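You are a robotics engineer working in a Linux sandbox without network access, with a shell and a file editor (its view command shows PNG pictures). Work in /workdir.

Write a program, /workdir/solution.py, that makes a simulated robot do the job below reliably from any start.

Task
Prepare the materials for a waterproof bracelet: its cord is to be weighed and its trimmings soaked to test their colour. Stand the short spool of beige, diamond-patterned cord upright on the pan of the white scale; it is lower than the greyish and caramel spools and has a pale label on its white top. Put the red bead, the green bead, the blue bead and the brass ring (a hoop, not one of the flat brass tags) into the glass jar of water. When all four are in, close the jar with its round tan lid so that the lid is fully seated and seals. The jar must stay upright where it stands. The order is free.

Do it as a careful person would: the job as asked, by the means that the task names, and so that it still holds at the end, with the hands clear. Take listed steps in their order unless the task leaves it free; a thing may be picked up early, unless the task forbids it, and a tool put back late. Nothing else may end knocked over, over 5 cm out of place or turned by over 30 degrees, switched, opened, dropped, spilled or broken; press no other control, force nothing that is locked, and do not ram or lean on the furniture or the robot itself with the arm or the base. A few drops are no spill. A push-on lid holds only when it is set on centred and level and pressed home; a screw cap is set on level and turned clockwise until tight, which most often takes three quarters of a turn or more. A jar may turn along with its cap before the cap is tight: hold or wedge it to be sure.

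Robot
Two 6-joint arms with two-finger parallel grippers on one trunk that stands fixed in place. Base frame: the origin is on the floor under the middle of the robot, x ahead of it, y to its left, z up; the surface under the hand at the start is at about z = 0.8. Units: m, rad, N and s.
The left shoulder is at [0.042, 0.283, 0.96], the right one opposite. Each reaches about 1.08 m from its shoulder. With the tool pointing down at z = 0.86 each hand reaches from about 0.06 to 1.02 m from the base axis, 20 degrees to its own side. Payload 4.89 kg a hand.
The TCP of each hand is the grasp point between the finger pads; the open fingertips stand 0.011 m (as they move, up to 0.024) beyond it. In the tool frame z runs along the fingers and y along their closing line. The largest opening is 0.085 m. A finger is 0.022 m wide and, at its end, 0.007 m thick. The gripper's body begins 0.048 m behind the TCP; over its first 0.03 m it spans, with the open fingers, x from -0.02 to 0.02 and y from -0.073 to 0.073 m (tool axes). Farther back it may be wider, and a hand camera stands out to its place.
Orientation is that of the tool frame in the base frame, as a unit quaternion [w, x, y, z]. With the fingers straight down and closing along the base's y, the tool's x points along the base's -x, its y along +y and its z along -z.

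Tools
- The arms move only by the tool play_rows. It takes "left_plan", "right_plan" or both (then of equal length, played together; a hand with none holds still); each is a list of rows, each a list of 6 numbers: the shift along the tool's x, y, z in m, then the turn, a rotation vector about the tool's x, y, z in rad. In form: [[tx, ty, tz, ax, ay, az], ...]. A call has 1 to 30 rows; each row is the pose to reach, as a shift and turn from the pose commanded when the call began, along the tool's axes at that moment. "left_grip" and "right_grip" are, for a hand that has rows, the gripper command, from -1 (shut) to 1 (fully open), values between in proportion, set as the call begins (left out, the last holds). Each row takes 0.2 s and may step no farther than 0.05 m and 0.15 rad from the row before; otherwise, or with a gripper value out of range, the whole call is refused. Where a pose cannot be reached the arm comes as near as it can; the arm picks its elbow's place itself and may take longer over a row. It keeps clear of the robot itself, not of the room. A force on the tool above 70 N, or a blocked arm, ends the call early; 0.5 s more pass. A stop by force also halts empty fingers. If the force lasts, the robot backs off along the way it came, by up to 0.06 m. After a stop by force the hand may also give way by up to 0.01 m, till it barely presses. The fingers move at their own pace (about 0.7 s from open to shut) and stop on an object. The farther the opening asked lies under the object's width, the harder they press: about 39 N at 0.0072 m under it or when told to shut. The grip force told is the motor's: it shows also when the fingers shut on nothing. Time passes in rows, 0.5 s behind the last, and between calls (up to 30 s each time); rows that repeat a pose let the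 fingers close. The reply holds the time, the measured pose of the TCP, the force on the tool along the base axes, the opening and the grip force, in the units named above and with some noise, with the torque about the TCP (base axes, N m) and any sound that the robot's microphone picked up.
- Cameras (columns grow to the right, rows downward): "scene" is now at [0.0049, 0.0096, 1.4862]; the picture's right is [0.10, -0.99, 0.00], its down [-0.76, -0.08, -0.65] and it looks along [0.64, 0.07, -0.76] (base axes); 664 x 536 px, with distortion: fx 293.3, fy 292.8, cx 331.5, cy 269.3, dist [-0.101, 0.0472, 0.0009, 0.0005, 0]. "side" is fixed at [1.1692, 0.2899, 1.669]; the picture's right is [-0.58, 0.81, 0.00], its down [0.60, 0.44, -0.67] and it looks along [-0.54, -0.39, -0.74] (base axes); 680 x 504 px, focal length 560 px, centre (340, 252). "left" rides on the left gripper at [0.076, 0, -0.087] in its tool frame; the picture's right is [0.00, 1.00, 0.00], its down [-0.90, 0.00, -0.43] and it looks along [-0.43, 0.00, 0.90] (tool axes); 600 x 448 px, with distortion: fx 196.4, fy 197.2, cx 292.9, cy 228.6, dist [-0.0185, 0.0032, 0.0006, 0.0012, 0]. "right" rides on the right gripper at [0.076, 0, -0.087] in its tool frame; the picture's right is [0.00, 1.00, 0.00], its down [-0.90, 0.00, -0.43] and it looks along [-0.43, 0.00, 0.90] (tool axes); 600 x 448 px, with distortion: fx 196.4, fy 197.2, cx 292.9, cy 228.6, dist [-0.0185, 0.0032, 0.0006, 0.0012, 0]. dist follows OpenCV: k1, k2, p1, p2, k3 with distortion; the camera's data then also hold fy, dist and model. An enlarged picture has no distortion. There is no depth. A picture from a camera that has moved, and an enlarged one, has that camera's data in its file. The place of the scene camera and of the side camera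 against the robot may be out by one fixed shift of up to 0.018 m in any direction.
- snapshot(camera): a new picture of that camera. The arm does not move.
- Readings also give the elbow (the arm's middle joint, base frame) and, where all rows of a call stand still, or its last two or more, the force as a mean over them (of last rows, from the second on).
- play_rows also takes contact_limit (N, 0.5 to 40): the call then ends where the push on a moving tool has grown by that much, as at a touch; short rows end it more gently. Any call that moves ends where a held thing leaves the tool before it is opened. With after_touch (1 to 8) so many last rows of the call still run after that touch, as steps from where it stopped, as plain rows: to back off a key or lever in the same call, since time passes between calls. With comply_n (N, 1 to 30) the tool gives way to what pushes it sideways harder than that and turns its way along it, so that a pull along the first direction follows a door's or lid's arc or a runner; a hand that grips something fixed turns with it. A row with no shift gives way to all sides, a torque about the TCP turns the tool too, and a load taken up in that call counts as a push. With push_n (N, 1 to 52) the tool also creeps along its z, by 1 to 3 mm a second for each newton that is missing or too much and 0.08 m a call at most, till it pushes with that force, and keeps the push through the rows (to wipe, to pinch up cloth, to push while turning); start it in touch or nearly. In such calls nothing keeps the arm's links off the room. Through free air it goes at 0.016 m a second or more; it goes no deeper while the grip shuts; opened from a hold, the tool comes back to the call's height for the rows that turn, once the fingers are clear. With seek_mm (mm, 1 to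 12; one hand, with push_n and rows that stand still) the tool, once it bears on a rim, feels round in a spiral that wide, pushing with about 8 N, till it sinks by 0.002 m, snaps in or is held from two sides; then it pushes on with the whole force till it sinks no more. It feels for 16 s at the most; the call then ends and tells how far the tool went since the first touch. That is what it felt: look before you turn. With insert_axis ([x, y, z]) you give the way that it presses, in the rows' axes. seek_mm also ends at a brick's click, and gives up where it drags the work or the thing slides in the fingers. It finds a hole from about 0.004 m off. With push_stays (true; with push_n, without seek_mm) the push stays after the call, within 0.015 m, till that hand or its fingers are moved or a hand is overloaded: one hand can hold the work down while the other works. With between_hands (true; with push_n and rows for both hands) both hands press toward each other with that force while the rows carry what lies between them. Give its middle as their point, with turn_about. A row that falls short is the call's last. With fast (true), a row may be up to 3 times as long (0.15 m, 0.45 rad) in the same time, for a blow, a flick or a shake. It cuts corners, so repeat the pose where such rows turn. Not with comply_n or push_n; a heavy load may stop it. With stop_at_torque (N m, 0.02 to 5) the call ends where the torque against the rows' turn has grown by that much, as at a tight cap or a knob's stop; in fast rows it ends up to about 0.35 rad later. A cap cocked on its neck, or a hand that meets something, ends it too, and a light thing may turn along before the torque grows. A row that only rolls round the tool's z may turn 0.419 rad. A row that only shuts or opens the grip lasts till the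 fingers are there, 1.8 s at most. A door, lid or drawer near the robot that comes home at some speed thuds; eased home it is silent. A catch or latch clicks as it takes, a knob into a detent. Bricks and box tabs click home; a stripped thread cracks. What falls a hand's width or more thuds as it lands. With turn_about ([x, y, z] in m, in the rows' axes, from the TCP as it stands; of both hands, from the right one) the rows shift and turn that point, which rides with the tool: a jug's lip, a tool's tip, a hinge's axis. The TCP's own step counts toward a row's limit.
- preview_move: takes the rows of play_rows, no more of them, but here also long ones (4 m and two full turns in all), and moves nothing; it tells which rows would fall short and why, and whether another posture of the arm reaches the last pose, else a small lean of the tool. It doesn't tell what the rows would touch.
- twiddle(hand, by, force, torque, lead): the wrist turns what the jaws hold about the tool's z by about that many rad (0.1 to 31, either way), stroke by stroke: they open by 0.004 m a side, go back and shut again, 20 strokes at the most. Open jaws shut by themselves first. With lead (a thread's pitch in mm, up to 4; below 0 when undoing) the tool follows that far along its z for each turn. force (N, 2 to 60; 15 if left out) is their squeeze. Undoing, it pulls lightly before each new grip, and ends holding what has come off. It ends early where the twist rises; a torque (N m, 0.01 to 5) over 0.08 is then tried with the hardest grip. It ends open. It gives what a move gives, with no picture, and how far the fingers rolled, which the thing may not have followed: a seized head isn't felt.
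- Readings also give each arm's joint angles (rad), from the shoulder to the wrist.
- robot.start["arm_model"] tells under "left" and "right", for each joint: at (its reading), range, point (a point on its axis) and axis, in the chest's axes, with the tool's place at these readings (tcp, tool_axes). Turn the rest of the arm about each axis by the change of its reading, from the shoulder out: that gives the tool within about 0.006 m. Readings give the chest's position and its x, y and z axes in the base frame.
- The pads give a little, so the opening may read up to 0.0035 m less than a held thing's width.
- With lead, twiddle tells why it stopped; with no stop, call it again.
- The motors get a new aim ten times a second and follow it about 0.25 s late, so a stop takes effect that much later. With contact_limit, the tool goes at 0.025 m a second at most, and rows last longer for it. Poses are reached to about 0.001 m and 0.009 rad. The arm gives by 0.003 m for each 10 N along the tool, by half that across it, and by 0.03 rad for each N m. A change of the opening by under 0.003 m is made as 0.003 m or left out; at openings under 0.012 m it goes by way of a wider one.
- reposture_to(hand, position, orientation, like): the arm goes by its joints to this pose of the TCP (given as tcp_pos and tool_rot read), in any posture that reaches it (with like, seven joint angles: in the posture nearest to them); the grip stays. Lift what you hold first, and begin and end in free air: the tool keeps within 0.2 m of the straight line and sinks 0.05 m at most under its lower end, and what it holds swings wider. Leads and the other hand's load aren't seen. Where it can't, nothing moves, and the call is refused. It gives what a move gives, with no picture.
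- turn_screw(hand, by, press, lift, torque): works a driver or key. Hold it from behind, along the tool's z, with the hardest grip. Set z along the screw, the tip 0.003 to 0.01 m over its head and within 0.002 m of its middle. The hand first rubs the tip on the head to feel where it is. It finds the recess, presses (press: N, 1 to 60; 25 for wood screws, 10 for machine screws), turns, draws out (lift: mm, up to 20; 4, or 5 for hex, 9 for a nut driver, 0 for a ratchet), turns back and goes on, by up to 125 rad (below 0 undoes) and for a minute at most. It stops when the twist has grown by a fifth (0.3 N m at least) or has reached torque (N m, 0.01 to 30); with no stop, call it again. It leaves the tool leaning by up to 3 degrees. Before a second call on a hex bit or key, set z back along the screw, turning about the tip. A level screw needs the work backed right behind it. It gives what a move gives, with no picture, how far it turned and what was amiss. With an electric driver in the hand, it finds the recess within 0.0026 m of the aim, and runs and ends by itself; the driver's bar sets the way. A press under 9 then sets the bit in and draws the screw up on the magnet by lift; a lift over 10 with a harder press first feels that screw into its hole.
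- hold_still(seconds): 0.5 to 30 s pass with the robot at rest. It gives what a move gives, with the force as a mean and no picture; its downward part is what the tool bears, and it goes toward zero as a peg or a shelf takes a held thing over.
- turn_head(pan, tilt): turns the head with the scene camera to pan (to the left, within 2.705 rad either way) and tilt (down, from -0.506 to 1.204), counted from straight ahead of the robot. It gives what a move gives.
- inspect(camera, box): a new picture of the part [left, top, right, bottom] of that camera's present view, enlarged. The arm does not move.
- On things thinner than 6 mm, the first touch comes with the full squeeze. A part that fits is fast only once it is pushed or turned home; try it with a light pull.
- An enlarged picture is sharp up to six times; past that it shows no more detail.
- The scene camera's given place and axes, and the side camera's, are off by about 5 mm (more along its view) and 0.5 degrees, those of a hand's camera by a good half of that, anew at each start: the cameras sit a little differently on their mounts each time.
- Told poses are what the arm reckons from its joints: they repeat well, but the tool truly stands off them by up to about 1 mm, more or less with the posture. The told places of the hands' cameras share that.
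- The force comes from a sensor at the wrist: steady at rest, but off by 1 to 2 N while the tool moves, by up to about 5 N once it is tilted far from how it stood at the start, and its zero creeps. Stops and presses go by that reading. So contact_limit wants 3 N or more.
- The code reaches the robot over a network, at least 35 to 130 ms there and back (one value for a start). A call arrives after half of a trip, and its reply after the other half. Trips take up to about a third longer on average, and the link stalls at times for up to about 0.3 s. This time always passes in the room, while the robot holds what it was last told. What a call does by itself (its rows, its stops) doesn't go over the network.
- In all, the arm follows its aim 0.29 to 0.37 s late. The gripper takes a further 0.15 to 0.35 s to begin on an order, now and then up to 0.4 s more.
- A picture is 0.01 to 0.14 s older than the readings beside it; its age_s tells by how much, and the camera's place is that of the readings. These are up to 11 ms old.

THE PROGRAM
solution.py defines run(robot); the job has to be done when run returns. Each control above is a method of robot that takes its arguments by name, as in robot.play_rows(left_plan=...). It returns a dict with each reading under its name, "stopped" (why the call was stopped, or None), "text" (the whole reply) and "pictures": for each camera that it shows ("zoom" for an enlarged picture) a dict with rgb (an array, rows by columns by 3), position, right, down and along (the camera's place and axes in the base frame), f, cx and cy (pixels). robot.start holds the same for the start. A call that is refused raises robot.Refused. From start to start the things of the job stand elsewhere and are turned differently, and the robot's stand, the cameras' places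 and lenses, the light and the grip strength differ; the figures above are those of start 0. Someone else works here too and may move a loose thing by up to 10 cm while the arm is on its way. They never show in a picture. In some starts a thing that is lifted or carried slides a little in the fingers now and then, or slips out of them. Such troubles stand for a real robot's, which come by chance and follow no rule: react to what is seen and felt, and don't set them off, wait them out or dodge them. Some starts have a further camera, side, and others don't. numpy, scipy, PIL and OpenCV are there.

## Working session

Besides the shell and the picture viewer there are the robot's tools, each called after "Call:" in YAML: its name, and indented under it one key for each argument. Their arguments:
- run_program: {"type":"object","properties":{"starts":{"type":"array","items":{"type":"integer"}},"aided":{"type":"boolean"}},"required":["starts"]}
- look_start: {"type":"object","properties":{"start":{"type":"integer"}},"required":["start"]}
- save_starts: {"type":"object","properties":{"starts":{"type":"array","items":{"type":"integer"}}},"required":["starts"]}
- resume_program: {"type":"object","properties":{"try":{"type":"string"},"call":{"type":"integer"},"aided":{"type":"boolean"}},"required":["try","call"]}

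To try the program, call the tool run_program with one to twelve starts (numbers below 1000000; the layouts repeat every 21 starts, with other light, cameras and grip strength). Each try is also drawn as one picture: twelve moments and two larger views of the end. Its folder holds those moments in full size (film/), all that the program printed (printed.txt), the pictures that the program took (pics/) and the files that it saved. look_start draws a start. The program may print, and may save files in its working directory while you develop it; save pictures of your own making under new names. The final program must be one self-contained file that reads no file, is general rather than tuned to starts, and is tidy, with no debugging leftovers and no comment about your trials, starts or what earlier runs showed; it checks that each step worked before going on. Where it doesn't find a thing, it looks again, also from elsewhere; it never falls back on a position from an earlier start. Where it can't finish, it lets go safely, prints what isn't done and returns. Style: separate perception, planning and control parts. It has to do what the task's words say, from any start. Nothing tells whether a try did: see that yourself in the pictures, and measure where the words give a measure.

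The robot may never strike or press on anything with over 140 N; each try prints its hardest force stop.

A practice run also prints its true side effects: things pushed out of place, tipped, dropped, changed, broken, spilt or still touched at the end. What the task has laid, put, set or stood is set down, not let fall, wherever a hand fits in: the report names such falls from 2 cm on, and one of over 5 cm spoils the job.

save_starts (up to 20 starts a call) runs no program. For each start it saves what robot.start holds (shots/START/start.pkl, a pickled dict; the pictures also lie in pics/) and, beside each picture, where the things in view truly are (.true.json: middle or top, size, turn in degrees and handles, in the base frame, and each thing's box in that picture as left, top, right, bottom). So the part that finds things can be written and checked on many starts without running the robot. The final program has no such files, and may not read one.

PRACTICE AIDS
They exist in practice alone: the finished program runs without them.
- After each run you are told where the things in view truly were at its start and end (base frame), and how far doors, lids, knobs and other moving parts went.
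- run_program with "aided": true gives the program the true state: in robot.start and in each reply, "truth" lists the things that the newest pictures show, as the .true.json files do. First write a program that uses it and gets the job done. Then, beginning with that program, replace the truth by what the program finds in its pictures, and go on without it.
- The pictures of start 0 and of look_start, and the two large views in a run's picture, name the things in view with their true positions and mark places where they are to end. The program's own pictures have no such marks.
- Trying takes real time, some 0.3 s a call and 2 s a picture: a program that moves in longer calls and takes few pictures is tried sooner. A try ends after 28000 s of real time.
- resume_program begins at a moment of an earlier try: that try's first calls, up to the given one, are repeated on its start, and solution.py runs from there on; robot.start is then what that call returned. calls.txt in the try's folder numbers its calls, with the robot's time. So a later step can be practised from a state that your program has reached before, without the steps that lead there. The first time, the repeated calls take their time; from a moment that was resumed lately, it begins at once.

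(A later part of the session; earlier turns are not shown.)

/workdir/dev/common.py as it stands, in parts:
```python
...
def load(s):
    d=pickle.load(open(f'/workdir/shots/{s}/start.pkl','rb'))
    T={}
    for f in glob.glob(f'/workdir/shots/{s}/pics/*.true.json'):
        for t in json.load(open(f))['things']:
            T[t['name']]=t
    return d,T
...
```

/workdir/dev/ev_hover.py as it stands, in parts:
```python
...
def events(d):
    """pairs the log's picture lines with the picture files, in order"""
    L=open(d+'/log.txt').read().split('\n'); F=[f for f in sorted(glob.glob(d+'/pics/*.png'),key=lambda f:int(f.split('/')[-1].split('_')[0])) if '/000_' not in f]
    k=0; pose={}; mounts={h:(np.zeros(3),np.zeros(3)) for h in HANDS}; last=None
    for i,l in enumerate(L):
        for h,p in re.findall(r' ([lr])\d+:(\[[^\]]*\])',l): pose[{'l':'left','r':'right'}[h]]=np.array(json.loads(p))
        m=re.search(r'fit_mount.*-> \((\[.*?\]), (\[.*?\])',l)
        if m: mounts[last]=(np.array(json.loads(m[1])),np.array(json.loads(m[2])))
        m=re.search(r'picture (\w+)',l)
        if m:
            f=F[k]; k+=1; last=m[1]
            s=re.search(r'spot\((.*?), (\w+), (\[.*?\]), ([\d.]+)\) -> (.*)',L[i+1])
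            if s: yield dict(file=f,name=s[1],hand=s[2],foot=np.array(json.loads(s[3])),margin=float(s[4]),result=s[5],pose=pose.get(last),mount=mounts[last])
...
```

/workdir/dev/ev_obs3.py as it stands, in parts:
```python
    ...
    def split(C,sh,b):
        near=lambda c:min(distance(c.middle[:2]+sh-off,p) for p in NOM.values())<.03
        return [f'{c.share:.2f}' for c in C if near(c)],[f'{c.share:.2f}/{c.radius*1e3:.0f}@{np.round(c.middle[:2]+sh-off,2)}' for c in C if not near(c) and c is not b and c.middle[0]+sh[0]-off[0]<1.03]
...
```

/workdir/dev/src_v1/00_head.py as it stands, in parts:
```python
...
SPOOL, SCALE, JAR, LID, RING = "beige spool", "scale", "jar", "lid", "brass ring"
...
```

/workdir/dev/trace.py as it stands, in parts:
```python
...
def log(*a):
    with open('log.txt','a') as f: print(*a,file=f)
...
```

Call:
run_program:
  starts: [105,106,107,108,109,110,111,112,113,114]

```text
start 105: the program ran to its end; ended at 431 s after 247 calls; force stops 0; side effects: none; picture: runs/021_start105/film.png
truly, at the start (base frame, m): beige diamond cord spool middle [0.932, 0.063, 0.843], turned 60.0 degrees; scale pan top [0.878, -0.325, 0.844], turned -90.0 degrees; red bead middle [0.643, 0.202, 0.808], turned 12.0 degrees; glass storage jar middle [0.802, -0.097, 0.857], turned -65.0 degrees; green bead middle [0.591, 0.26, 0.808], turned -47.0 degrees; blue bead middle [0.586, -0.125, 0.808], turned -160.0 degrees; brass lead ring middle [0.499, -0.134, 0.802], turned 22.0 degrees; lid middle [0.6, -0.23, 0.813], turned -90.0 degrees
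truly, at the end (base frame, m): beige diamond cord spool middle [0.88, -0.324, 0.887], turned 40.0 degrees; scale pan top [0.878, -0.325, 0.844], turned -90.0 degrees; red bead middle [0.771, -0.093, 0.813], turned 29.0 degrees; glass storage jar middle [0.803, -0.097, 0.857], turned -64.0 degrees; green bead middle [0.815, -0.077, 0.815], turned -9.0 degrees; blue bead middle [0.839, -0.104, 0.813], turned 13.0 degrees; brass lead ring middle [0.804, -0.101, 0.807], turned -59.0 degrees; sealer's switch middle [0.782, -0.604, 0.858], slid to 0.0 (shut 0.0, open 0.016)
truly, parts that move: sealer's switch slides from 0 (shut) to 16 (open) mm: 0 at the start, 0 to 0 on the way, 0 at the end; scale's ON key slides from 0 (shut) to 4 (open) mm: -0 at the start, -0 to -0 on the way, -0 at the end; scale's ZERO key slides from 0 (shut) to 4 (open) mm: -0 at the start, -0 to -0 on the way, -0 at the end; scale's gram and metre key slides from 0 (shut) to 4 (open) mm: -0 at the start, -0 to -0 on the way, -0 at the end; scale pan slides from -2 (shut) to 8 (open) mm: -0 at the start, -0 to 0.4 on the way, 0.4 at the end; sealer's wire guard turns from 0 (shut) to 105 (open) degrees: -0 at the start, -0 to -0 on the way, -0 at the end; jig's thumb screw turns from 0 (shut) to 90 (open) degrees: 0 at the start, 0 to 0 on the way, 0 at the end; jig's sliding post slides from 0 (shut) to 80 (open) mm: 0 at the start, 0 to 0 on the way, 0 at the end
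brass ring in the jar: stopped in row 19 (right hand): the held thing left the tool; the commanded pose is now the measured one
green bead in the jar: the fingers did not close on it
All done.

start 106: the program ran to its end; ended at 423 s after 228 calls; force stops 0; side effects: none; picture: runs/021_start106/film.png
truly, at the start (base frame, m): beige diamond cord spool middle [0.871, 0.109, 0.843], turned -81.0 degrees; scale pan top [0.828, -0.325, 0.844], turned -90.0 degrees; red bead middle [0.451, 0.333, 0.808], turned -95.0 degrees; glass storage jar middle [0.834, -0.045, 0.857], turned -12.0 degrees; green bead middle [0.671, 0.417, 0.808], turned 148.0 degrees; blue bead middle [0.648, -0.098, 0.808], turned 30.0 degrees; brass lead ring middle [0.518, -0.025, 0.802], turned -149.0 degrees; lid middle [0.55, -0.23, 0.813], turned -90.0 degrees; pink camouflage cord spool middle [0.728, 0.168, 0.859], turned -63.0 degrees; scale's ON key middle [0.713, -0.335, 0.838], slid to -0.0 (shut 0.0, open 0.004); scale's ZERO key middle [0.713, -0.363, 0.838], slid to -0.0 (shut 0.0, open 0.004); white cord spool middle [0.747, 0.316, 0.856], turned -90.0 degrees; scale's gram and metre key middle [0.713, -0.391, 0.838], slid to -0.0 (shut 0.0, open 0.004); cord scale middle [0.795, -0.325, 0.815], turned -90.0 degrees; pink camouflage cord end middle [0.784, 0.172, 0.804]; scale pan middle [0.828, -0.325, 0.841], slid to -0.0 (shut -0.002, open 0.008)
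truly, at the end (base frame, m): beige diamond cord spool middle [0.831, -0.326, 0.887], turned -81.0 degrees; scale pan top [0.828, -0.325, 0.844], turned -90.0 degrees; red bead middle [0.853, -0.031, 0.815], turned 157.0 degrees; glass storage jar middle [0.836, -0.045, 0.857], turned -12.0 degrees; green bead middle [0.837, -0.042, 0.813], turned -28.0 degrees; blue bead middle [0.858, -0.072, 0.813], turned 25.0 degrees; brass lead ring middle [0.835, -0.044, 0.807], turned -152.0 degrees; sealer's switch middle [0.732, -0.604, 0.858], slid to 0.0 (shut 0.0, open 0.016); sealer's wire guard middle [0.797, -0.575, 0.882], turned to -0.0 degrees (shut 0.0, open 105.0); scale's gram and metre key middle [0.713, -0.391, 0.838], slid to -0.0 (shut 0.0, open 0.004)
truly, parts that move: scale's ON key slides from 0 (shut) to 4 (open) mm: -0 at the start, -0 to -0 on the way, -0 at the end; scale's ZERO key slides from 0 (shut) to 4 (open) mm: -0 at the start, -0 to -0 on the way, -0 at the end; scale's gram and metre key slides from 0 (shut) to 4 (open) mm: -0 at the start, -0 to -0 on the way, -0 at the end; scale pan slides from -2 (shut) to 8 (open) mm: -0 at the start, -0 to 0.7 on the way, 0.4 at the end; sealer's switch slides from 0 (shut) to 16 (open) mm: 0 at the start, 0 to 0 on the way, 0 at the end; sealer's wire guard turns from 0 (shut) to 105 (open) degrees: -0 at the start, -0 to -0 on the way, -0 at the end; jig's thumb screw turns from 0 (shut) to 90 (open) degrees: 0 at the start, 0 to 0 on the way, 0 at the end; jig's sliding post slides from 0 (shut) to 80 (open) mm: 0 at the start, 0 to 0 on the way, 0 at the end
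All done.

start 107: the program ran to its end; ended at 425 s after 227 calls; force stops 0; side effects: none; picture: runs/021_start107/film.png
truly, at the start (base frame, m): beige diamond cord spool middle [0.922, 0.085, 0.843], turned -82.0 degrees; scale pan top [0.878, -0.325, 0.844], turned -90.0 degrees; red bead middle [0.518, 0.247, 0.808], turned 68.0 degrees; glass storage jar middle [0.566, -0.106, 0.857], turned -96.0 degrees; green bead middle [0.547, 0.069, 0.808], turned 98.0 degrees; blue bead middle [0.543, 0.166, 0.808], turned -20.0 degrees; brass lead ring middle [0.676, 0.072, 0.802], turned -65.0 degrees; pink camouflage cord spool middle [0.778, 0.168, 0.859], turned -63.0 degrees; lid middle [0.6, -0.23, 0.813], turned -90.0 degrees; white cord spool middle [0.797, 0.316, 0.856], turned -90.0 degrees
truly, at the end (base frame, m): beige diamond cord spool middle [0.877, -0.325, 0.887], turned -81.0 degrees; scale pan top [0.878, -0.325, 0.844], turned -90.0 degrees; red bead middle [0.59, -0.124, 0.815], turned 140.0 degrees; glass storage jar middle [0.567, -0.105, 0.857], turned -95.0 degrees; green bead middle [0.588, -0.084, 0.815], turned -53.0 degrees; blue bead middle [0.565, -0.102, 0.815], turned 95.0 degrees; brass lead ring middle [0.569, -0.105, 0.807], turned -68.0 degrees; sealer's switch middle [0.782, -0.604, 0.858], slid to 0.0 (shut 0.0, open 0.016)
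truly, parts that move: sealer's switch slides from 0 (shut) to 16 (open) mm: 0 at the start, 0 to 0 on the way, 0 at the end; scale's ON key slides from 0 (shut) to 4 (open) mm: -0 at the start, -0 to -0 on the way, -0 at the end; scale's ZERO key slides from 0 (shut) to 4 (open) mm: -0 at the start, -0 to -0 on the way, -0 at the end; scale's gram and metre key slides from 0 (shut) to 4 (open) mm: -0 at the start, -0 to -0 on the way, -0 at the end; scale pan slides from -2 (shut) to 8 (open) mm: -0 at the start, -0 to 0.4 on the way, 0.4 at the end; sealer's wire guard turns from 0 (shut) to 105 (open) degrees: -0 at the start, -0 to -0 on the way, -0 at the end; jig's thumb screw turns from 0 (shut) to 90 (open) degrees: 0 at the start, 0 to 0 on the way, 0 at the end; jig's sliding post slides from 0 (shut) to 80 (open) mm: 0 at the start, 0 to 0 on the way, 0 at the end
All done.

start 108: the program ran to its end; ended at 425 s after 226 calls; force stops 0; side effects: none; picture: runs/021_start108/film.png
truly, at the start (base frame, m): beige diamond cord spool middle [0.871, 0.059, 0.843], turned -81.0 degrees; scale pan top [0.828, -0.375, 0.844], turned -90.0 degrees; red bead middle [0.636, 0.158, 0.808], turned -76.0 degrees; glass storage jar middle [0.73, -0.135, 0.857], turned 110.0 degrees; green bead middle [0.476, 0.319, 0.808], turned -138.0 degrees; blue bead middle [0.391, 0.084, 0.808], turned 99.0 degrees; brass lead ring middle [0.405, -0.162, 0.802], turned -102.0 degrees; lid middle [0.55, -0.28, 0.813], turned -90.0 degrees; pink camouflage cord spool middle [0.728, 0.118, 0.859], turned -63.0 degrees
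truly, at the end (base frame, m): beige diamond cord spool middle [0.832, -0.378, 0.887], turned -91.0 degrees; scale pan top [0.828, -0.375, 0.844], turned -90.0 degrees; red bead middle [0.698, -0.132, 0.815], turned -111.0 degrees; glass storage jar middle [0.732, -0.135, 0.857], turned 109.0 degrees; green bead middle [0.728, -0.134, 0.815], turned 141.0 degrees; blue bead middle [0.743, -0.104, 0.813], turned 23.0 degrees; brass lead ring middle [0.73, -0.134, 0.807], turned -99.0 degrees; sealer's switch middle [0.732, -0.654, 0.858], slid to 0.0 (shut 0.0, open 0.016); scale's gram and metre key middle [0.713, -0.441, 0.838], slid to -0.0 (shut 0.0, open 0.004); sealer's wire guard middle [0.797, -0.625, 0.882], turned to -0.0 degrees (shut 0.0, open 105.0); scale's ZERO key middle [0.713, -0.413, 0.838], slid to -0.0 (shut 0.0, open 0.004); scale's ON key middle [0.713, -0.385, 0.838], slid to -0.0 (shut 0.0, open 0.004)
truly, parts that move: sealer's switch slides from 0 (shut) to 16 (open) mm: 0 at the start, 0 to 0 on the way, 0 at the end; scale's gram and metre key slides from 0 (shut) to 4 (open) mm: -0 at the start, -0 to -0 on the way, -0 at the end; sealer's wire guard turns from 0 (shut) to 105 (open) degrees: -0 at the start, -0 to -0 on the way, -0 at the end; scale's ZERO key slides from 0 (shut) to 4 (open) mm: -0 at the start, -0 to -0 on the way, -0 at the end; scale's ON key slides from 0 (shut) to 4 (open) mm: -0 at the start, -0 to -0 on the way, -0 at the end; scale pan slides from -2 (shut) to 8 (open) mm: -0 at the start, -0 to 0.4 on the way, 0.4 at the end; jig's thumb screw turns from 0 (shut) to 90 (open) degrees: 0 at the start, 0 to 0 on the way, 0 at the end; jig's sliding post slides from 0 (shut) to 80 (open) mm: 0 at the start,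 0 to 0 on the way, 0 at the end
All done.

start 109: the program ran to its end; ended at 432 s after 243 calls; force stops 0; side effects: none; picture: runs/021_start109/film.png
truly, at the start (base frame, m): beige diamond cord spool middle [0.96, -0.009, 0.843], turned -93.0 degrees; scale pan top [0.928, -0.375, 0.844], turned -90.0 degrees; red bead middle [0.519, 0.062, 0.808], turned 132.0 degrees; glass storage jar middle [0.819, -0.161, 0.857], turned 47.0 degrees; green bead middle [0.607, 0.38, 0.808], turned -151.0 degrees; blue bead middle [0.588, 0.138, 0.808], turned 49.0 degrees; brass lead ring middle [0.612, -0.012, 0.802], turned 67.0 degrees; lid middle [0.65, -0.28, 0.813], turned -90.0 degrees
truly, at the end (base frame, m): beige diamond cord spool middle [0.932, -0.374, 0.887], turned -93.0 degrees; scale pan top [0.928, -0.375, 0.844], turned -90.0 degrees; red bead middle [0.854, -0.157, 0.815], turned -90.0 degrees; glass storage jar middle [0.819, -0.162, 0.857], turned 47.0 degrees; green bead middle [0.799, -0.177, 0.815], turned 42.0 degrees; blue bead middle [0.824, -0.127, 0.815], turned 62.0 degrees; brass lead ring middle [0.819, -0.162, 0.807], turned 66.0 degrees
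truly, parts that move: scale's ON key slides from 0 (shut) to 4 (open) mm: -0 at the start, -0 to -0 on the way, -0 at the end; scale's ZERO key slides from 0 (shut) to 4 (open) mm: -0 at the start, -0 to -0 on the way, -0 at the end; scale's gram and metre key slides from 0 (shut) to 4 (open) mm: -0 at the start, -0 to -0 on the way, -0 at the end; scale pan slides from -2 (shut) to 8 (open) mm: -0 at the start, -0 to 0.6 on the way, 0.4 at the end; sealer's wire guard turns from 0 (shut) to 105 (open) degrees: -0 at the start, -0 to -0 on the way, -0 at the end; sealer's switch slides from 0 (shut) to 16 (open) mm: 0 at the start, 0 to 0 on the way, 0 at the end; jig's thumb screw turns from 0 (shut) to 90 (open) degrees: 0 at the start, 0 to 0 on the way, 0 at the end; jig's sliding post slides from 0 (shut) to 80 (open) mm: 0 at the start, 0 to 0 on the way, 0 at the end
blue bead in the jar: the fingers did not close on it
All done.

start 110: the program ran to its end; ended at 456 s after 247 calls; force stops 1, the hardest at 70 N; side effects: none; picture: runs/021_start110/film.png
truly, at the start (base frame, m): beige diamond cord spool middle [0.876, 0.111, 0.843], turned 0.0 degrees; scale pan top [0.828, -0.275, 0.844], turned -90.0 degrees; red bead middle [0.555, 0.296, 0.808], turned 11.0 degrees; glass storage jar middle [0.604, -0.032, 0.857], turned 155.0 degrees; green bead middle [0.614, 0.295, 0.808], turned -49.0 degrees; blue bead middle [0.403, -0.12, 0.808], turned -18.0 degrees; brass lead ring middle [0.396, 0.056, 0.802], turned 120.0 degrees; lid middle [0.55, -0.18, 0.813], turned -90.0 degrees; scale's ON key middle [0.713, -0.285, 0.838], slid to -0.0 (shut 0.0, open 0.004); scale's ZERO key middle [0.713, -0.313, 0.838], slid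 to -0.0 (shut 0.0, open 0.004); scale's gram and metre key middle [0.713, -0.341, 0.838], slid to -0.0 (shut 0.0, open 0.004); pink camouflage cord spool middle [0.728, 0.218, 0.859], turned -63.0 degrees; cord scale middle [0.795, -0.275, 0.815], turned -90.0 degrees; white cord spool middle [0.747, 0.366, 0.856], turned -90.0 degrees; scale pan middle [0.828, -0.275, 0.841], slid to -0.0 (shut -0.002, open 0.008); pink camouflage cord end middle [0.784, 0.222, 0.804]
truly, at the end (base frame, m): beige diamond cord spool middle [0.829, -0.275, 0.887], turned 1.0 degrees; scale pan top [0.828, -0.275, 0.844], turned -90.0 degrees; red bead middle [0.615, 0.0, 0.815], turned 135.0 degrees; glass storage jar middle [0.605, -0.032, 0.857], turned 155.0 degrees; green bead middle [0.582, -0.045, 0.813], turned 23.0 degrees; blue bead middle [0.615, -0.054, 0.813], turned -65.0 degrees; brass lead ring middle [0.603, -0.032, 0.807], turned 120.0 degrees; sealer's switch middle [0.732, -0.554, 0.858], slid to 0.0 (shut 0.0, open 0.016); press lever middle [0.83, -0.805, 1.07], turned to -0.0 degrees (shut 0.0, open 72.0); sealer's wire guard middle [0.797, -0.525, 0.882], turned to -0.0 degrees (shut 0.0, open 105.0); press ram middle [0.795, -0.77, 0.93], slid to 0.0 (shut -0.001, open 0.024)
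truly, parts that move: scale's ON key slides from 0 (shut) to 4 (open) mm: -0 at the start, -0 to -0 on the way, -0 at the end; scale's ZERO key slides from 0 (shut) to 4 (open) mm: -0 at the start, -0 to -0 on the way, -0 at the end; scale's gram and metre key slides from 0 (shut) to 4 (open) mm: -0 at the start, -0 to -0 on the way, -0 at the end; scale pan slides from -2 (shut) to 8 (open) mm: -0 at the start, -0 to 0.5 on the way, 0.4 at the end; sealer's switch slides from 0 (shut) to 16 (open) mm: 0 at the start, 0 to 0 on the way, 0 at the end; press lever turns from 0 (shut) to 72 (open) degrees: -0 at the start, -0 to -0 on the way, -0 at the end; sealer's wire guard turns from 0 (shut) to 105 (open) degrees: -0 at the start, -0 to -0 on the way, -0 at the end; press ram slides from -1 (shut) to 24 (open) mm: 0 at the start, 0 to 0 on the way, 0 at the end
All done.

start 111: the program ran to its end; ended at 385 s after 215 calls; force stops 0; side effects: none; picture: runs/021_start111/film.png
truly, at the start (base frame, m): beige diamond cord spool middle [0.887, 0.14, 0.843], turned -82.0 degrees; scale pan top [0.829, -0.225, 0.844], turned -90.0 degrees; red bead middle [0.405, 0.05, 0.808], turned 55.0 degrees; glass storage jar middle [0.649, 0.101, 0.857], turned -116.0 degrees; green bead middle [0.556, 0.467, 0.808], turned -14.0 degrees; blue bead middle [0.487, 0.102, 0.808], turned -154.0 degrees; brass lead ring middle [0.484, 0.021, 0.802], turned 134.0 degrees; lid middle [0.55, -0.13, 0.813], turned -90.0 degrees; pink camouflage cord spool middle [0.728, 0.268, 0.859], turned -63.0 degrees
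truly, at the end (base frame, m): beige diamond cord spool middle [0.83, -0.224, 0.887], turned -101.0 degrees; scale pan top [0.828, -0.225, 0.844], turned -90.0 degrees; red bead middle [0.653, 0.1, 0.815], turned 83.0 degrees; glass storage jar middle [0.65, 0.101, 0.857], turned -116.0 degrees; green bead middle [0.675, 0.095, 0.813], turned -32.0 degrees; blue bead middle [0.626, 0.121, 0.813], turned 166.0 degrees; brass lead ring middle [0.65, 0.101, 0.807], turned 134.0 degrees; press lever middle [0.83, -0.755, 1.07], turned to -0.0 degrees (shut 0.0, open 72.0); sealer's switch middle [0.732, -0.504, 0.858], slid to 0.0 (shut 0.0, open 0.016); press ram middle [0.795, -0.72, 0.93], slid to 0.0 (shut -0.001, open 0.024); sealer's wire guard middle [0.798, -0.475, 0.882], turned to -0.0 degrees (shut 0.0, open 105.0); white cord spool middle [0.747, 0.416, 0.856], turned -90.0 degrees
truly, parts that move: press lever turns from 0 (shut) to 72 (open) degrees: -0 at the start, -0 to -0 on the way, -0 at the end; sealer's switch slides from 0 (shut) to 16 (open) mm: 0 at the start, 0 to 0 on the way, 0 at the end; press ram slides from -1 (shut) to 24 (open) mm: 0 at the start, 0 to 0 on the way, 0 at the end; sealer's wire guard turns from 0 (shut) to 105 (open) degrees: -0 at the start, -0 to -0 on the way, -0 at the end; scale's ON key slides from 0 (shut) to 4 (open) mm: -0 at the start, -0 to -0 on the way, -0 at the end; scale's ZERO key slides from 0 (shut) to 4 (open) mm: -0 at the start, -0 to -0 on the way, -0 at the end; scale's gram and metre key slides from 0 (shut) to 4 (open) mm: -0 at the start, -0 to -0 on the way, -0 at the end; scale pan slides from -2 (shut) to 8 (open) mm: -0 at the start, -0 to 0.5 on the way, 0.4 at the end
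All done.

start 112: the program ran to its end; ended at 466 s after 239 calls; force stops 0; side effects: none; picture: runs/021_start112/film.png
truly, at the start (base frame, m): beige diamond cord spool middle [0.94, 0.165, 0.843], turned 79.0 degrees; scale pan top [0.878, -0.225, 0.844], turned -90.0 degrees; red bead middle [0.501, 0.212, 0.808], turned -127.0 degrees; glass storage jar middle [0.772, 0.05, 0.857], turned -69.0 degrees; green bead middle [0.487, 0.463, 0.808], turned -41.0 degrees; blue bead middle [0.533, 0.171, 0.808], turned -165.0 degrees; brass lead ring middle [0.596, -0.043, 0.802], turned -125.0 degrees; lid middle [0.6, -0.13, 0.813], turned -90.0 degrees
truly, at the end (base frame, m): beige diamond cord spool middle [0.882, -0.226, 0.887], turned 60.0 degrees; scale pan top [0.878, -0.225, 0.844], turned -90.0 degrees; red bead middle [0.78, 0.014, 0.813], turned 172.0 degrees; glass storage jar middle [0.773, 0.049, 0.857], turned -69.0 degrees; green bead middle [0.799, 0.071, 0.815], turned -60.0 degrees; blue bead middle [0.753, 0.019, 0.815], turned 119.0 degrees; brass lead ring middle [0.772, 0.049, 0.807], turned -134.0 degrees; sealer's switch middle [0.782, -0.504, 0.858], slid to 0.0 (shut 0.0, open 0.016); press lever middle [0.88, -0.755, 1.07], turned to -0.0 degrees (shut 0.0, open 72.0)
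truly, parts that move: sealer's switch slides from 0 (shut) to 16 (open) mm: 0 at the start, 0 to 0 on the way, 0 at the end; press lever turns from 0 (shut) to 72 (open) degrees: -0 at the start, -0 to -0 on the way, -0 at the end; scale's ON key slides from 0 (shut) to 4 (open) mm: -0 at the start, -0 to -0 on the way, -0 at the end; scale's ZERO key slides from 0 (shut) to 4 (open) mm: -0 at the start, -0 to -0 on the way, -0 at the end; scale's gram and metre key slides from 0 (shut) to 4 (open) mm: -0 at the start, -0 to -0 on the way, -0 at the end; scale pan slides from -2 (shut) to 8 (open) mm: -0 at the start, -0 to 0.4 on the way, 0.4 at the end; sealer's wire guard turns from 0 (shut) to 105 (open) degrees: -0 at the start, -0 to -0 on the way, -0 at the end; jig's thumb screw turns from 0 (shut) to 90 (open) degrees: 0 at the start, 0 to 0 on the way, 0 at the end
brass ring in the jar: the fingers did not close on it
All done.

start 113: the program ran to its end; ended at 513 s after 254 calls; force stops 0; side effects: none; picture: runs/021_start113/film.png
truly, at the start (base frame, m): beige diamond cord spool middle [0.869, 0.179, 0.845], turned -77.0 degrees; scale pan top [0.828, -0.225, 0.844], turned -90.0 degrees; red bead middle [0.476, 0.471, 0.808], turned 127.0 degrees; glass storage jar middle [0.584, -0.001, 0.857], turned -93.0 degrees; green bead middle [0.554, 0.459, 0.808], turned 151.0 degrees; blue bead middle [0.504, 0.229, 0.808], turned -113.0 degrees; brass lead ring middle [0.419, 0.225, 0.802], turned -104.0 degrees; lid middle [0.55, -0.13, 0.813], turned -90.0 degrees; pink camouflage cord spool middle [0.728, 0.268, 0.859], turned -63.0 degrees
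truly, at the end (base frame, m): beige diamond cord spool middle [0.831, -0.225, 0.887], turned -59.0 degrees; scale pan top [0.828, -0.225, 0.844], turned -90.0 degrees; red bead middle [0.606, -0.016, 0.815], turned -21.0 degrees; glass storage jar middle [0.585, -0.001, 0.857], turned -93.0 degrees; green bead middle [0.619, 0.008, 0.815], turned -124.0 degrees; blue bead middle [0.586, 0.003, 0.815], turned 45.0 degrees; brass lead ring middle [0.585, 0.0, 0.807], turned -105.0 degrees; press lever middle [0.83, -0.755, 1.07], turned to -0.0 degrees (shut 0.0, open 72.0); sealer's switch middle [0.732, -0.504, 0.858], slid to 0.0 (shut 0.0, open 0.016); press ram middle [0.795, -0.72, 0.93], slid to 0.0 (shut -0.001, open 0.024); sealer's wire guard middle [0.797, -0.475, 0.882], turned to -0.0 degrees (shut 0.0, open 105.0); white cord spool middle [0.747, 0.416, 0.856], turned -90.0 degrees
truly, parts that move: press lever turns from 0 (shut) to 72 (open) degrees: -0 at the start, -0 to -0 on the way, -0 at the end; sealer's switch slides from 0 (shut) to 16 (open) mm: 0 at the start, 0 to 0 on the way, 0 at the end; press ram slides from -1 (shut) to 24 (open) mm: 0 at the start, 0 to 0 on the way, 0 at the end; sealer's wire guard turns from 0 (shut) to 105 (open) degrees: -0 at the start, -0 to -0 on the way, -0 at the end; scale's ON key slides from 0 (shut) to 4 (open) mm: -0 at the start, -0 to -0 on the way, -0 at the end; scale's ZERO key slides from 0 (shut) to 4 (open) mm: -0 at the start, -0 to -0 on the way, -0 at the end; scale's gram and metre key slides from 0 (shut) to 4 (open) mm: -0 at the start, -0 to -0 on the way, -0 at the end; scale pan slides from -2 (shut) to 8 (open) mm: -0 at the start, -0 to 0.4 on the way, 0.4 at the end
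spool on the scale: stopped in row 13 (left hand): the held thing left the tool; the commanded pose is now the measured one
All done.

start 114: the program ran to its end; ended at 399 s after 220 calls; force stops 0; side effects: none; picture: runs/021_start114/film.png
truly, at the start (base frame, m): beige diamond cord spool middle [0.871, 0.209, 0.843], turned -81.0 degrees; scale pan top [0.829, -0.225, 0.844], turned -90.0 degrees; red bead middle [0.425, 0.321, 0.808], turned 91.0 degrees; glass storage jar middle [0.672, 0.098, 0.857], turned -92.0 degrees; green bead middle [0.482, 0.171, 0.808], turned -179.0 degrees; blue bead middle [0.584, 0.193, 0.808], turned 128.0 degrees; brass lead ring middle [0.491, -0.222, 0.802], turned -16.0 degrees; lid middle [0.55, -0.13, 0.813], turned -90.0 degrees; scale's ON key middle [0.713, -0.235, 0.838], slid to -0.0 (shut 0.0, open 0.004); scale's ZERO key middle [0.713, -0.263, 0.838], slid to -0.0 (shut 0.0, open 0.004); scale's gram and metre key middle [0.713, -0.291, 0.838], slid to -0.0 (shut 0.0, open 0.004); pink camouflage cord spool middle [0.728, 0.268, 0.859], turned -63.0 degrees
truly, at the end (base frame, m): beige diamond cord spool middle [0.833, -0.222, 0.887], turned -160.0 degrees; scale pan top [0.828, -0.225, 0.844], turned -90.0 degrees; red bead middle [0.642, 0.095, 0.813], turned 97.0 degrees; glass storage jar middle [0.671, 0.098, 0.857], turned -92.0 degrees; green bead middle [0.703, 0.083, 0.815], turned 141.0 degrees; blue bead middle [0.672, 0.1, 0.813], turned 122.0 degrees; brass lead ring middle [0.672, 0.098, 0.807], turned -19.0 degrees; press lever middle [0.83, -0.755, 1.07], turned to -0.0 degrees (shut 0.0, open 72.0); sealer's switch middle [0.732, -0.504, 0.858],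 slid to 0.0 (shut 0.0, open 0.016); press ram middle [0.795, -0.72, 0.93], slid to 0.0 (shut -0.001, open 0.024); sealer's wire guard middle [0.798, -0.475, 0.882], turned to -0.0 degrees (shut 0.0, open 105.0); white cord spool middle [0.747, 0.416, 0.856], turned -90.0 degrees
truly, parts that move: scale's ON key slides from 0 (shut) to 4 (open) mm: -0 at the start, -0 to -0 on the way, -0 at the end; scale's ZERO key slides from 0 (shut) to 4 (open) mm: -0 at the start, -0 to -0 on the way, -0 at the end; scale's gram and metre key slides from 0 (shut) to 4 (open) mm: -0 at the start, -0 to -0 on the way, -0 at the end; press lever turns from 0 (shut) to 72 (open) degrees: -0 at the start, -0 to -0 on the way, -0 at the end; sealer's switch slides from 0 (shut) to 16 (open) mm: 0 at the start, 0 to 0 on the way, 0 at the end; press ram slides from -1 (shut) to 24 (open) mm: 0 at the start, 0 to 0 on the way, 0 at the end; sealer's wire guard turns from 0 (shut) to 105 (open) degrees: -0 at the start, -0 to -0 on the way, -0 at the end; scale pan slides from -2 (shut) to 8 (open) mm: -0 at the start, -0 to 0.6 on the way, 0.4 at the end
All done.
```

```bash
cd /workdir/runs; grep -n -B4 -A3 -E "stopped in row [0-9]+ \(.* hand\): (the force on the tool (was|exceed|rose|passed)|.*70)" 021_start110/log.txt | cut -c1-330 | head -20; grep -h -o -E "stopped in row [0-9]+ \([a-z]+ hand\): .{30}" 021_*/log.txt | sed 's/row [0-9]*//; s/(.* hand)//' | sort | uniq -c; for s in 105 109 112; do echo "## $s"; grep -B9 -A9 "did not close" 021_start$s/log.txt | grep -v picture | cut -c1-150; done
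```

```text
321-      #230 t=428.1 play  r3:[0.6035,-0.0342,0.9744,0.0,0.0,-0.002] F[0.3,-0.3,0.5] w0.0 
322-      #231 t=429.1 play  r1:[0.6037,-0.0351,0.9741,0.0,0.0,-0.002] F[-0.1,0.1,0.3] w0.0 
323-      #232 t=431.4 play contact_limit=3.00 r11:[0.604,-0.0349,0.9592,0.0,0.0,-0.002] F[-0.2,0.1,1.2] w0.0 stopped in row 9 (right hand): the force on the tool changed by as much as was asked; the commanded pose now lies on the row's line, as far along as t
324-   touch_lid() -> (right, 0.0045)
325:      #233 t=433.1 play push_n=45.00 r15:[0.6041,-0.0346,0.9534,0.002,0.014,0.0] F[1.0,0.0,2.0] w0.0 heard: snap | stops so far: 1, the hardest at 70 N | stopped in row 7 (right hand): the force on the tool passed its limit at 70 N (the readings are f
326-      #234 t=434.9 play  r5:[0.6039,-0.0347,0.9826,0.002,0.014,0.0] F[0.0,-0.2,0.3] w0.0 stops so far: 1, the hardest at 70 N
327->> touch_lid()
328-   plan_pick([0.6039, -0.0347, 0.9826, 0.002, 0.014, 0.0], [0.6036, -0.0349, 0.9055], 0.0000, 0.9305) -> [0.6036, -0.0349, 0.9547, 0.0, 0.0, 0.0]
     83 stopped in  : the force on the tool changed 
      1 stopped in  : the force on the tool passed i
      5 stopped in  : the held thing left the tool; 
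## 105
   spot(green bead, left, [0.591, 0.2589, 0.8], 0.0300) -> (View, ([0.5912, 0.2585, 0.8], 0.0000))
      #133 t=236.0 play  l5:[0.5909,0.2591,0.8483,0.002,0.002,-0.002] F[0.3,1.0,0.6] w0.0333 
      #134 t=236.8 play  l1:[0.5911,0.2581,0.8484,0.002,0.002,0.0] F[0.1,1.0,0.3] w0.0333 
      #135 t=238.6 play contact_limit=3.00 l6:[0.5907,0.2583,0.8294,0.002,0.002,-0.002] F[0.1,1.3,0.6] w0.0333 
      #136 t=240.2 play contact_limit=3.00 l6:[0.5906,0.2579,0.8229,0.002,0.002,0.0] F[0.2,1.5,1.0] w0.0337 stopped in row 5 (left hand): the force on
      #137 t=241.1 play  l1:[0.5911,0.2579,0.8254,0.002,0.002,-0.002] F[-0.5,1.2,0.2] w0.0333 
      #138 t=243.3 play left_grip=-0.74 l5:[0.5911,0.258,0.8254,0.002,-0.006,-0.002] F[0.3,0.6,0.1] w0.0111 
      #139 t=245.4 play left_grip=-0.22 l5:[0.5911,0.258,0.8254,0.002,-0.006,-0.002] F[0.4,0.9,0.0] w0.0333 
!! soak: the fingers did not close on it
      #140 t=250.0 play  l20:[0.4807,0.5787,1.1711,0.0,0.002,0.008] F[0.8,1.3,0.1] w0.0333 
      #141 t=254.6 play  r20:[0.8762,-0.1089,0.9904,-0.1743,0.0018,-0.0022] F[-0.5,0.5,0.0] w0.02 
   spot(jar, right, [0.8018, -0.0959, 0.8], 0.1200) -> (View, ([0.8019, -0.096, 0.8], 0.0000))
      #143 t=256.0 play  l3:[0.4794,0.5798,1.1702,0.002,0.002,0.0] F[0.6,1.0,0.7] w0.0333 
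   spot(jar, right, [0.8019, -0.096, 0.8], 0.0300) -> (View, ([0.8019, -0.0959, 0.8], 0.0000))
   sees_in_jar(green bead) -> False
>> soak(green bead)
## 109
   spot(blue bead, left, [0.5882, 0.1382, 0.8], 0.0300) -> (View, ([0.5883, 0.1383, 0.8], 0.0000))
      #153 t=262.2 play  l5:[0.5878,0.1384,0.8479,0.004,-0.006,-0.0] F[0.1,0.1,1.0] w0.0331 
      #154 t=263.0 play  l1:[0.5887,0.1384,0.8482,0.004,0.002,0.002] F[-0.1,0.1,1.2] w0.0331 
      #155 t=264.9 play contact_limit=3.00 l6:[0.5889,0.1384,0.8296,0.004,0.002,0.002] F[-0.1,-0.6,1.5] w0.0331 
      #156 t=266.6 play contact_limit=3.00 l6:[0.5889,0.1384,0.8233,0.004,0.002,0.002] F[-0.5,0.2,1.8] w0.0331 stopped in row 6 (left hand): the force
      #157 t=267.5 play  l1:[0.5889,0.1384,0.8253,0.004,0.002,0.002] F[0.0,-0.5,0.9] w0.0331 
      #158 t=269.8 play left_grip=-0.74 l5:[0.5889,0.1384,0.8253,0.004,0.002,0.002] F[0.0,-0.4,0.9] w0.0113 
      #159 t=272.0 play left_grip=-0.22 l5:[0.5889,0.1384,0.8253,0.004,0.002,0.002] F[-0.2,-0.5,0.9] w0.0331 
!! soak: the fingers did not close on it
      #160 t=276.9 play  l21:[0.4831,0.57,1.164,-0.006,-0.0,-0.008] F[0.1,0.1,0.7] w0.0331 
      #161 t=278.0 play  l2:[0.48,0.5811,1.1683,-0.006,-0.002,-0.006] F[0.1,0.4,0.6] w0.0331 
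      #162 t=282.7 play  r20:[0.8963,-0.1637,0.9915,-0.004,0.0,0.004] F[-0.4,0.5,0.2] w0.0355 
   spot(jar, right, [0.8197, -0.1633, 0.8], 0.1200) -> (View, ([0.8197, -0.1632, 0.8], 0.0000))
   spot(jar, right, [0.8197, -0.1632, 0.8], 0.0300) -> (View, ([0.8196, -0.1634, 0.8], 0.0000))
   sees_in_jar(blue bead) -> False
>> soak(blue bead)
## 112
      #81 t=165.3 play  r10:[0.5967,-0.044,0.8818,-1.5736,-0.0014,-0.0014] F[-1.0,0.4,0.9] w0.0423 
   spot(brass ring, right, [0.5958, -0.0442, 0.8], 0.0300) -> (View, ([0.5967, -0.0441, 0.8], 0.0000))
      #83 t=167.2 play  r5:[0.5969,-0.0439,0.8475,-1.5736,-0.0014,-0.0014] F[-0.3,0.5,-0.3] w0.0423 
      #84 t=169.2 play contact_limit=3.00 r6:[0.5967,-0.0439,0.8284,-1.5736,-0.0014,-0.0014] F[-0.7,0.2,0.7] w0.0423 
      #85 t=171.0 play contact_limit=3.00 r6:[0.5969,-0.044,0.8219,-1.5736,-0.0014,-0.0014] F[-1.3,-0.1,1.1] w0.0423 stopped in row 6 (right hand): th
      #86 t=172.0 play  r1:[0.5968,-0.044,0.8233,-1.5736,-0.0014,-0.0014] F[-1.1,0.1,0.0] w0.0423 
      #87 t=174.8 play right_grip=-0.52 r5:[0.5972,-0.0442,0.8278,-1.5708,0.0028,0.0028] F[-0.5,0.4,0.7] w0.0207 stopped in row 5 (right hand): the he
      #88 t=177.0 play right_grip=-0.00 r5:[0.5972,-0.0442,0.8279,-1.5708,0.0057,0.0028] F[-0.7,0.3,-0.2] w0.0423 
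!! soak: the fingers did not close on it
      #89 t=182.1 play  r21:[0.4964,-0.509,1.1455,-0.2103,-0.0014,0.0062] F[-1.2,0.3,-0.2] w0.0428 
      #90 t=183.6 play  r4:[0.48,-0.5802,1.1696,-0.002,0.0,0.004] F[-0.2,0.9,-0.1] w0.0428 
      #91 t=188.6 play  l21:[0.846,0.0487,0.9903,-0.0,-0.004,0.0] F[0.2,0.1,-0.2] w0.0524 
   spot(jar, left, [0.7713, 0.0498, 0.8], 0.1200) -> (View, ([0.7715, 0.0497, 0.8], 0.0000))
   spot(jar, left, [0.7715, 0.0497, 0.8], 0.0300) -> (View, ([0.7714, 0.0497, 0.8], 0.0000))
   sees_in_jar(brass ring) -> False
>> soak(brass ring)
```

```bash
cd /workdir/runs; for s in 105 109 112; do echo "## $s"; grep -A22 "did not close" 021_start$s/log.txt | grep "spot(" | grep -v jar | cut -c1-150; done; echo; awk '/>> close_jar/{n++} n>=1' 021_start110/log.txt | grep -v picture | cut -c1-215 | sed -n '2,8p;17,50p' | sed 's/stopped in row/STOP/'; for d in 021_*; do echo $d $(grep -E "touch_lid\(\) ->|heard|push_n" $d/log.txt | sed -E 's/.*touch_lid\(\) -> \([a-z]+, (.*)\)/T\1/; s/.*(contact_limit=5|push_n=[0-9]+).*heard: ([a-z]+).*/\1:\2/; s/.*(push_n=[0-9]+).*/\1/; s/.*heard: ([a-z]+).*/\1/'); done
```

```text
## 105
   spot(green bead, left, [0.591, 0.2589, 0.8], 0.1200) -> (View, ([0.5805, 0.3294, 0.8], 0.0000))
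   spot(green bead, left, [0.5805, 0.3294, 0.8], 0.0300) -> (View, ([0.5804, 0.3293, 0.8], 0.0000))
   spot(green bead, left, [0.5804, 0.3293, 0.8], 0.0300) -> (View, ([0.5805, 0.329, 0.8], 0.0000))
## 109
   spot(blue bead, left, [0.5882, 0.1382, 0.8], 0.1200) -> (View, ([0.6417, 0.0704, 0.8], 0.0000))
   spot(blue bead, left, [0.6417, 0.0704, 0.8], 0.0300) -> (View, ([0.6412, 0.0698, 0.8], 0.0000))
   spot(blue bead, left, [0.6412, 0.0698, 0.8], 0.0300) -> (View, ([0.6415, 0.0705, 0.8], 0.0000))
## 112
   spot(brass ring, right, [0.5958, -0.0442, 0.8], 0.1200) -> (View, ([0.5931, -0.0449, 0.8], 0.0000))
   spot(brass ring, right, [0.5931, -0.0449, 0.8], 0.0300) -> (View, ([0.5936, -0.0448, 0.8], 0.0000))
   spot(brass ring, right, [0.5936, -0.0448, 0.8], 0.0300) -> (View, ([0.5937, -0.0439, 0.8], 0.0000))

      #186 t=350.4 play  r8:[0.625,-0.1816,0.99,-0.0,0.002,0.002] F[0.1,0.2,0.5] w0.0264 
   spot(lid, right, [0.5487, -0.1811, 0.8], 0.1200) -> (View, ([0.5486, -0.1812, 0.8], 0.0000))
   spot(lid, right, [0.5486, -0.1812, 0.8], 0.0300) -> (View, ([0.5488, -0.1813, 0.8], 0.0000))
      #189 t=352.9 play  r8:[0.6781,-0.0328,0.9896,0.0,0.0,-0.006] F[0.0,0.0,0.6] w0.0264 
   spot(jar, right, [0.6031, -0.0337, 0.8], 0.1200) -> (View, ([0.6032, -0.0337, 0.8], 0.0000))
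   spot(jar, right, [0.6032, -0.0337, 0.8], 0.0300) -> (View, ([0.6032, -0.0337, 0.8], 0.0000))
   plan_cradle([0.5488, -0.1813, 0.8], [0.6032, -0.0337, 0.9055], [0.6032, -0.0337, 0.8]) -> ((0.6100, 0.0000), <(13, 3)>, <(13,)>)
   spot(lid, right, [0.5488, -0.1813, 0.8], 0.0300) -> (View, ([0.5485, -0.1816, 0.8], 0.0000))
      #199 t=371.4 play  l5:[0.5007,-0.1127,0.8589,2.1852,0.3507,-0.4975] F[-0.7,0.6,2.5] w0.0232 r5:[0.597,-0.2504,0.8587,-0.9639,-0.348,0.5008] F[0.9,0.4,2.0] w0.0237 
      #200 t=372.3 play  l1:[0.5008,-0.1126,0.8588,2.1759,0.3457,-0.5] F[-0.7,0.1,3.2] w0.0232 r1:[0.597,-0.2504,0.8587,-0.9639,-0.348,0.5008] F[0.8,0.4,2.2] w0.0237 
      #201 t=374.8 play contact_limit=4.00 l9:[0.5007,-0.1125,0.8283,2.1759,0.3457,-0.5] F[-0.2,0.8,2.4] w0.0232 r9:[0.596,-0.2499,0.8289,-0.9639,-0.348,0.5008] F[1.1,0.3,2.4] w0.0237 
      #202 t=375.9 play  l2:[0.5057,-0.1192,0.8284,2.1881,0.3505,-0.4942] F[-1.0,0.8,1.6] w0.0232 r2:[0.5924,-0.2431,0.8289,-0.9545,-0.3513,0.4974] F[0.9,0.5,2.0] w0.0237 
      #203 t=376.8 play  l1:[0.5051,-0.1193,0.8292,2.1777,0.3468,-0.5069] F[-0.9,0.9,1.9] w0.0232 r1:[0.5924,-0.2431,0.8289,-0.9545,-0.3513,0.4974] F[0.8,0.5,1.8] w0.0237 
      #204 t=377.9 hold seconds=0.50 l0:[0.5051,-0.1193,0.8291,2.1777,0.3468,-0.5069] F[-1.0,0.6,1.8] w0.0232 r0:[0.5923,-0.2431,0.8289,-0.9545,-0.3513,0.4974] F[0.8,0.4,2.1] w0.0237 
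      #205 t=379.8 play  l6:[0.5088,-0.1244,0.8293,2.1834,0.3437,-0.5012] F[-6.2,9.2,3.0] w0.0237 r6:[0.59,-0.2391,0.8294,-0.9592,-0.3484,0.4974] F[6.8,-8.3,2.2] w0.0237 
      #206 t=380.9 play  l2:[0.5089,-0.1245,0.8293,2.1852,0.3436,-0.4985] F[-7.8,11.0,3.0] w0.0237 r2:[0.5897,-0.2392,0.8295,-0.961,-0.3461,0.4966] F[8.1,-10.2,2.3] w0.0237 
      #207 t=382.0 play  l2:[0.5094,-0.1243,0.8289,2.1862,0.3445,-0.4961] F[-9.1,14.0,3.0] w0.0237 r2:[0.5895,-0.2391,0.8302,-0.9629,-0.3437,0.4959] F[9.8,-13.3,2.3] w0.0237 
      #208 t=383.2 play  l2:[0.5097,-0.1248,0.8288,2.1862,0.3437,-0.4935] F[-10.8,16.2,3.3] w0.024 r2:[0.59,-0.2392,0.8301,-0.9619,-0.3446,0.4935] F[11.1,-15.9,2.4] w0.024 
   cradle_lid((0.6100, 0.0000), [0.5488, -0.1813, 0.8], 0.6109) -> (-0.0080, function)
      #209 t=384.9 play  l5:[0.5093,-0.1247,0.8379,2.189,0.3425,-0.492] F[-10.6,16.4,1.3] w0.024 r5:[0.5898,-0.239,0.8399,-0.9619,-0.3446,0.4935] F[10.4,-15.7,2.0] w0.024 
      #210 t=387.8 play  l11:[0.5094,-0.1245,0.9717,2.1862,0.3427,-0.4953] F[-9.9,14.3,0.8] w0.0237 r11:[0.5893,-0.2392,0.9736,-0.9629,-0.3454,0.4967] F[9.6,-13.0,2.1] w0.024 
      #211 t=391.1 play  l13:[0.5645,0.0232,0.9715,2.1843,0.3421,-0.4954] F[-10.6,14.8,1.7] w0.024 r13:[0.6442,-0.0919,0.9737,-0.9619,-0.3473,0.4926] F[10.6,-14.6,2.2] w0.024 
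      #212 t=392.6 play  l4:[0.5639,0.0232,0.9491,2.1862,0.341,-0.4944] F[-10.3,15.0,1.9] w0.024 r4:[0.6436,-0.0914,0.9514,-0.9629,-0.3447,0.4941] F[10.5,-14.2,2.6] w0.024 
      #213 t=394.6 play contact_limit=5.00 l9:[0.564,0.0233,0.9394,2.1872,0.3401,-0.4912] F[-1.4,2.5,1.8] w0.0232 r9:[0.6442,-0.0919,0.9423,-0.9619,-0.3436,0.4953] F[1.8,-1.5,1.8] w0.0237 STOP 7 (right han
      #214 t=396.5 play  l6:[0.5561,0.0356,0.9394,2.1843,0.3421,-0.4954] F[-0.6,0.7,2.1] w0.0232 r6:[0.6522,-0.104,0.9429,-0.9629,-0.3437,0.4959] F[0.7,0.4,2.4] w0.0237 
      #215 t=397.8 play  l3:[0.5554,0.0359,0.9896,2.1862,0.341,-0.4944] F[-0.7,0.8,1.5] w0.0232 r3:[0.6532,-0.1041,0.99,-0.9629,-0.3437,0.4959] F[0.7,0.2,2.2] w0.0237 
      #216 t=402.7 play  l21:[0.4893,0.5046,1.1473,0.3033,0.0422,-0.0644] F[-0.6,-0.5,0.5] w0.0232 r21:[0.5045,-0.5154,1.145,-0.1282,-0.0495,0.0713] F[0.2,0.2,0.4] w0.0237 
      #217 t=404.4 play  l5:[0.4792,0.5787,1.1725,0.004,-0.006,-0.0] F[-0.2,-0.4,0.2] w0.0232 r5:[0.4813,-0.5803,1.1698,0.0,0.0,0.0] F[-0.1,0.5,0.1] w0.0237 
   carry_lid([0.6032, -0.0337, 0.9055], (0.6100, 0.0000), <(13, 3)>, <(13,)>) -> None
   close_jar() -> None
>> lid_is_home()
      #218 t=409.0 play  r19:[0.6779,-0.0338,1.0948,-0.0,-0.002,-0.002] F[-0.1,-0.1,0.5] w0.0237 
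   spot(lid, right, [0.6032, -0.0337, 0.9055], 0.1200) -> (View, ([0.6036, -0.035, 0.9055], 0.0000))
   spot(lid, right, [0.6036, -0.035, 0.9055], 0.0300) -> (View, ([0.6036, -0.0349, 0.9055], 0.0000))
>> touch_lid()
   plan_pick([0.6779, -0.0338, 1.0948, -0.0, -0.002, -0.002], [0.6036, -0.0349, 0.9055], 0.0000, 0.9305) -> [0.6036, -0.0349, 0.9547, 0.0, 0.0, 0.0]
      #221 t=411.2 play right_grip=-1.00 r5:[0.6779,-0.0337,1.0946,0.0,0.0,-0.002] F[-0.4,0.0,0.7] w0.0 
      #222 t=413.6 play  r8:[0.6034,-0.0344,0.9851,0.0,0.0,-0.002] F[0.1,-0.3,0.1] w0.0 
      #223 t=414.9 play  r3:[0.6035,-0.0346,0.9753,0.0,0.0,-0.002] F[0.2,-0.3,0.5] w0.0 
      #224 t=415.8 play  r1:[0.6035,-0.0356,0.9742,-0.0,-0.002,0.006] F[0.0,0.0,0.6] w0.0 
      #225 t=418.1 play contact_limit=3.00 r11:[0.6034,-0.0353,0.9594,-0.0,0.0,0.006] F[-0.3,0.0,1.5] w0.0 STOP 9 (right hand): the force on the tool changed by as much as was asked; the commanded pose now
021_start105 thud contact_limit=5:snap T-0.0015 push_n=30 T-0.0016
021_start106 contact_limit=5:snap T-0.0011 push_n=30 T-0.0013
021_start107 contact_limit=5:snap T-0.0009 push_n=30 T-0.0011
021_start108 T0.0010 push_n=30 T-0.0004
021_start109 T0.0001 push_n=30 T-0.0012
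021_start110 T0.0047 push_n=30 T0.0045 push_n=45 T-0.0015
021_start111 contact_limit=5:snap T-0.0008 push_n=30 T-0.0010
021_start112 contact_limit=5:snap T-0.0007 push_n=30 T-0.0006
021_start113 T0.0004 push_n=30 T-0.0009
021_start114 contact_limit=5:snap T-0.0007 push_n=30 T-0.0004
```

```bash
cd /workdir/dev; cat > ev_err.py <<'EOF'
from ev_hover import *
from common import load
NM={JAR:'glass storage jar',LID:'lid',RING:'brass lead ring',SPOOL:'beige diamond cord spool'}
for d in sorted(glob.glob('/workdir/runs/%s_*'%sys.argv[1])):
    s=int(d.split('start')[1]); _,T=load(s%21); pan=np.array(T['scale pan']['top'])
    o=f'{s} '; seen={}
    for e in events(d):
        m=re.search(r'\(\[(.*?)\]',e['result'])
        if not m or e['margin']>.05 or e['pose'][2]<.98 or e['name'] in(SCALE,SPOOL): continue
        p=np.array(json.loads('['+m[1]+']'))
        t=np.r_[pan[:2]+[-.2785,.095]] if e['name']==LID else np.array(T[NM.get(e['name'],e['name'])]['centre'])
        er=(p[:2]-t[:2])*1000
        if abs(er).max()<8: seen[e['name'],e['hand']]=f"{e['name'][:3]}/{e['hand'][0]}{np.degrees(e['pose'][3]):.0f}({er[0]:.1f},{er[1]:.1f})"
    print(o,' '.join(seen.values()))
    print('     ',[re.sub(r'.*-> ','',l).strip() for l in open(d+'/log.txt') if 'fit_mount' in l])
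EOF
python3 ev_err.py 021
```

```text
105  lid/r-10(0.4,1.1) jar/r-10(-0.3,0.9) bra/r160(-0.2,0.8) red/l-0(-0.3,-1.3) gre/l0(0.0,-1.1) blu/r-10(0.0,1.0)
      ['([0.0023, -0.0008, -0.0048], [-0.0017, -0.0031, 0.0004], 0.0002)', '([-0.0034, 0.0007, 0.009], [-0.0057, 0.0033, -0.0], 0.0003)']
106  lid/r-60(-0.3,0.4) jar/r-60(-0.3,0.5) bra/r160(-0.6,0.4) red/l-0(-0.4,-0.4) gre/l-0(0.0,-0.3) blu/r-60(-0.4,0.4)
      ['([0.0006, 0.0004, 0.0005], [0.003, -0.0044, -0.0038], 0.0001)', '([0.0045, 0.0003, -0.0002], [0.0031, -0.0017, -0.0011], 0.0001)']
107  lid/r0(0.2,-0.9) jar/r-0(-0.1,-0.7) bra/l-0(-1.2,0.8) red/l-0(-0.8,0.5) gre/l-0(-0.5,0.2) blu/l0(-0.4,0.4)
      ['([0.0026, 0.0003, 0.0003], [0.002, 0.0032, -0.0012], 0.0002)', '([0.0002, 0.0035, 0.0015], [0.0012, -0.0037, -0.0042], 0.0004)']Traceback (most recent call last):
  File "/workdir/dev/ev_err.py", line 5, in <module>
    s=int(d.split('start')[1]); _,T=load(s%21); pan=np.array(T['scale pan']['top'])
                                                             ~~~~~~~~~~~~~~^^^^^^^
KeyError: 'top'
```

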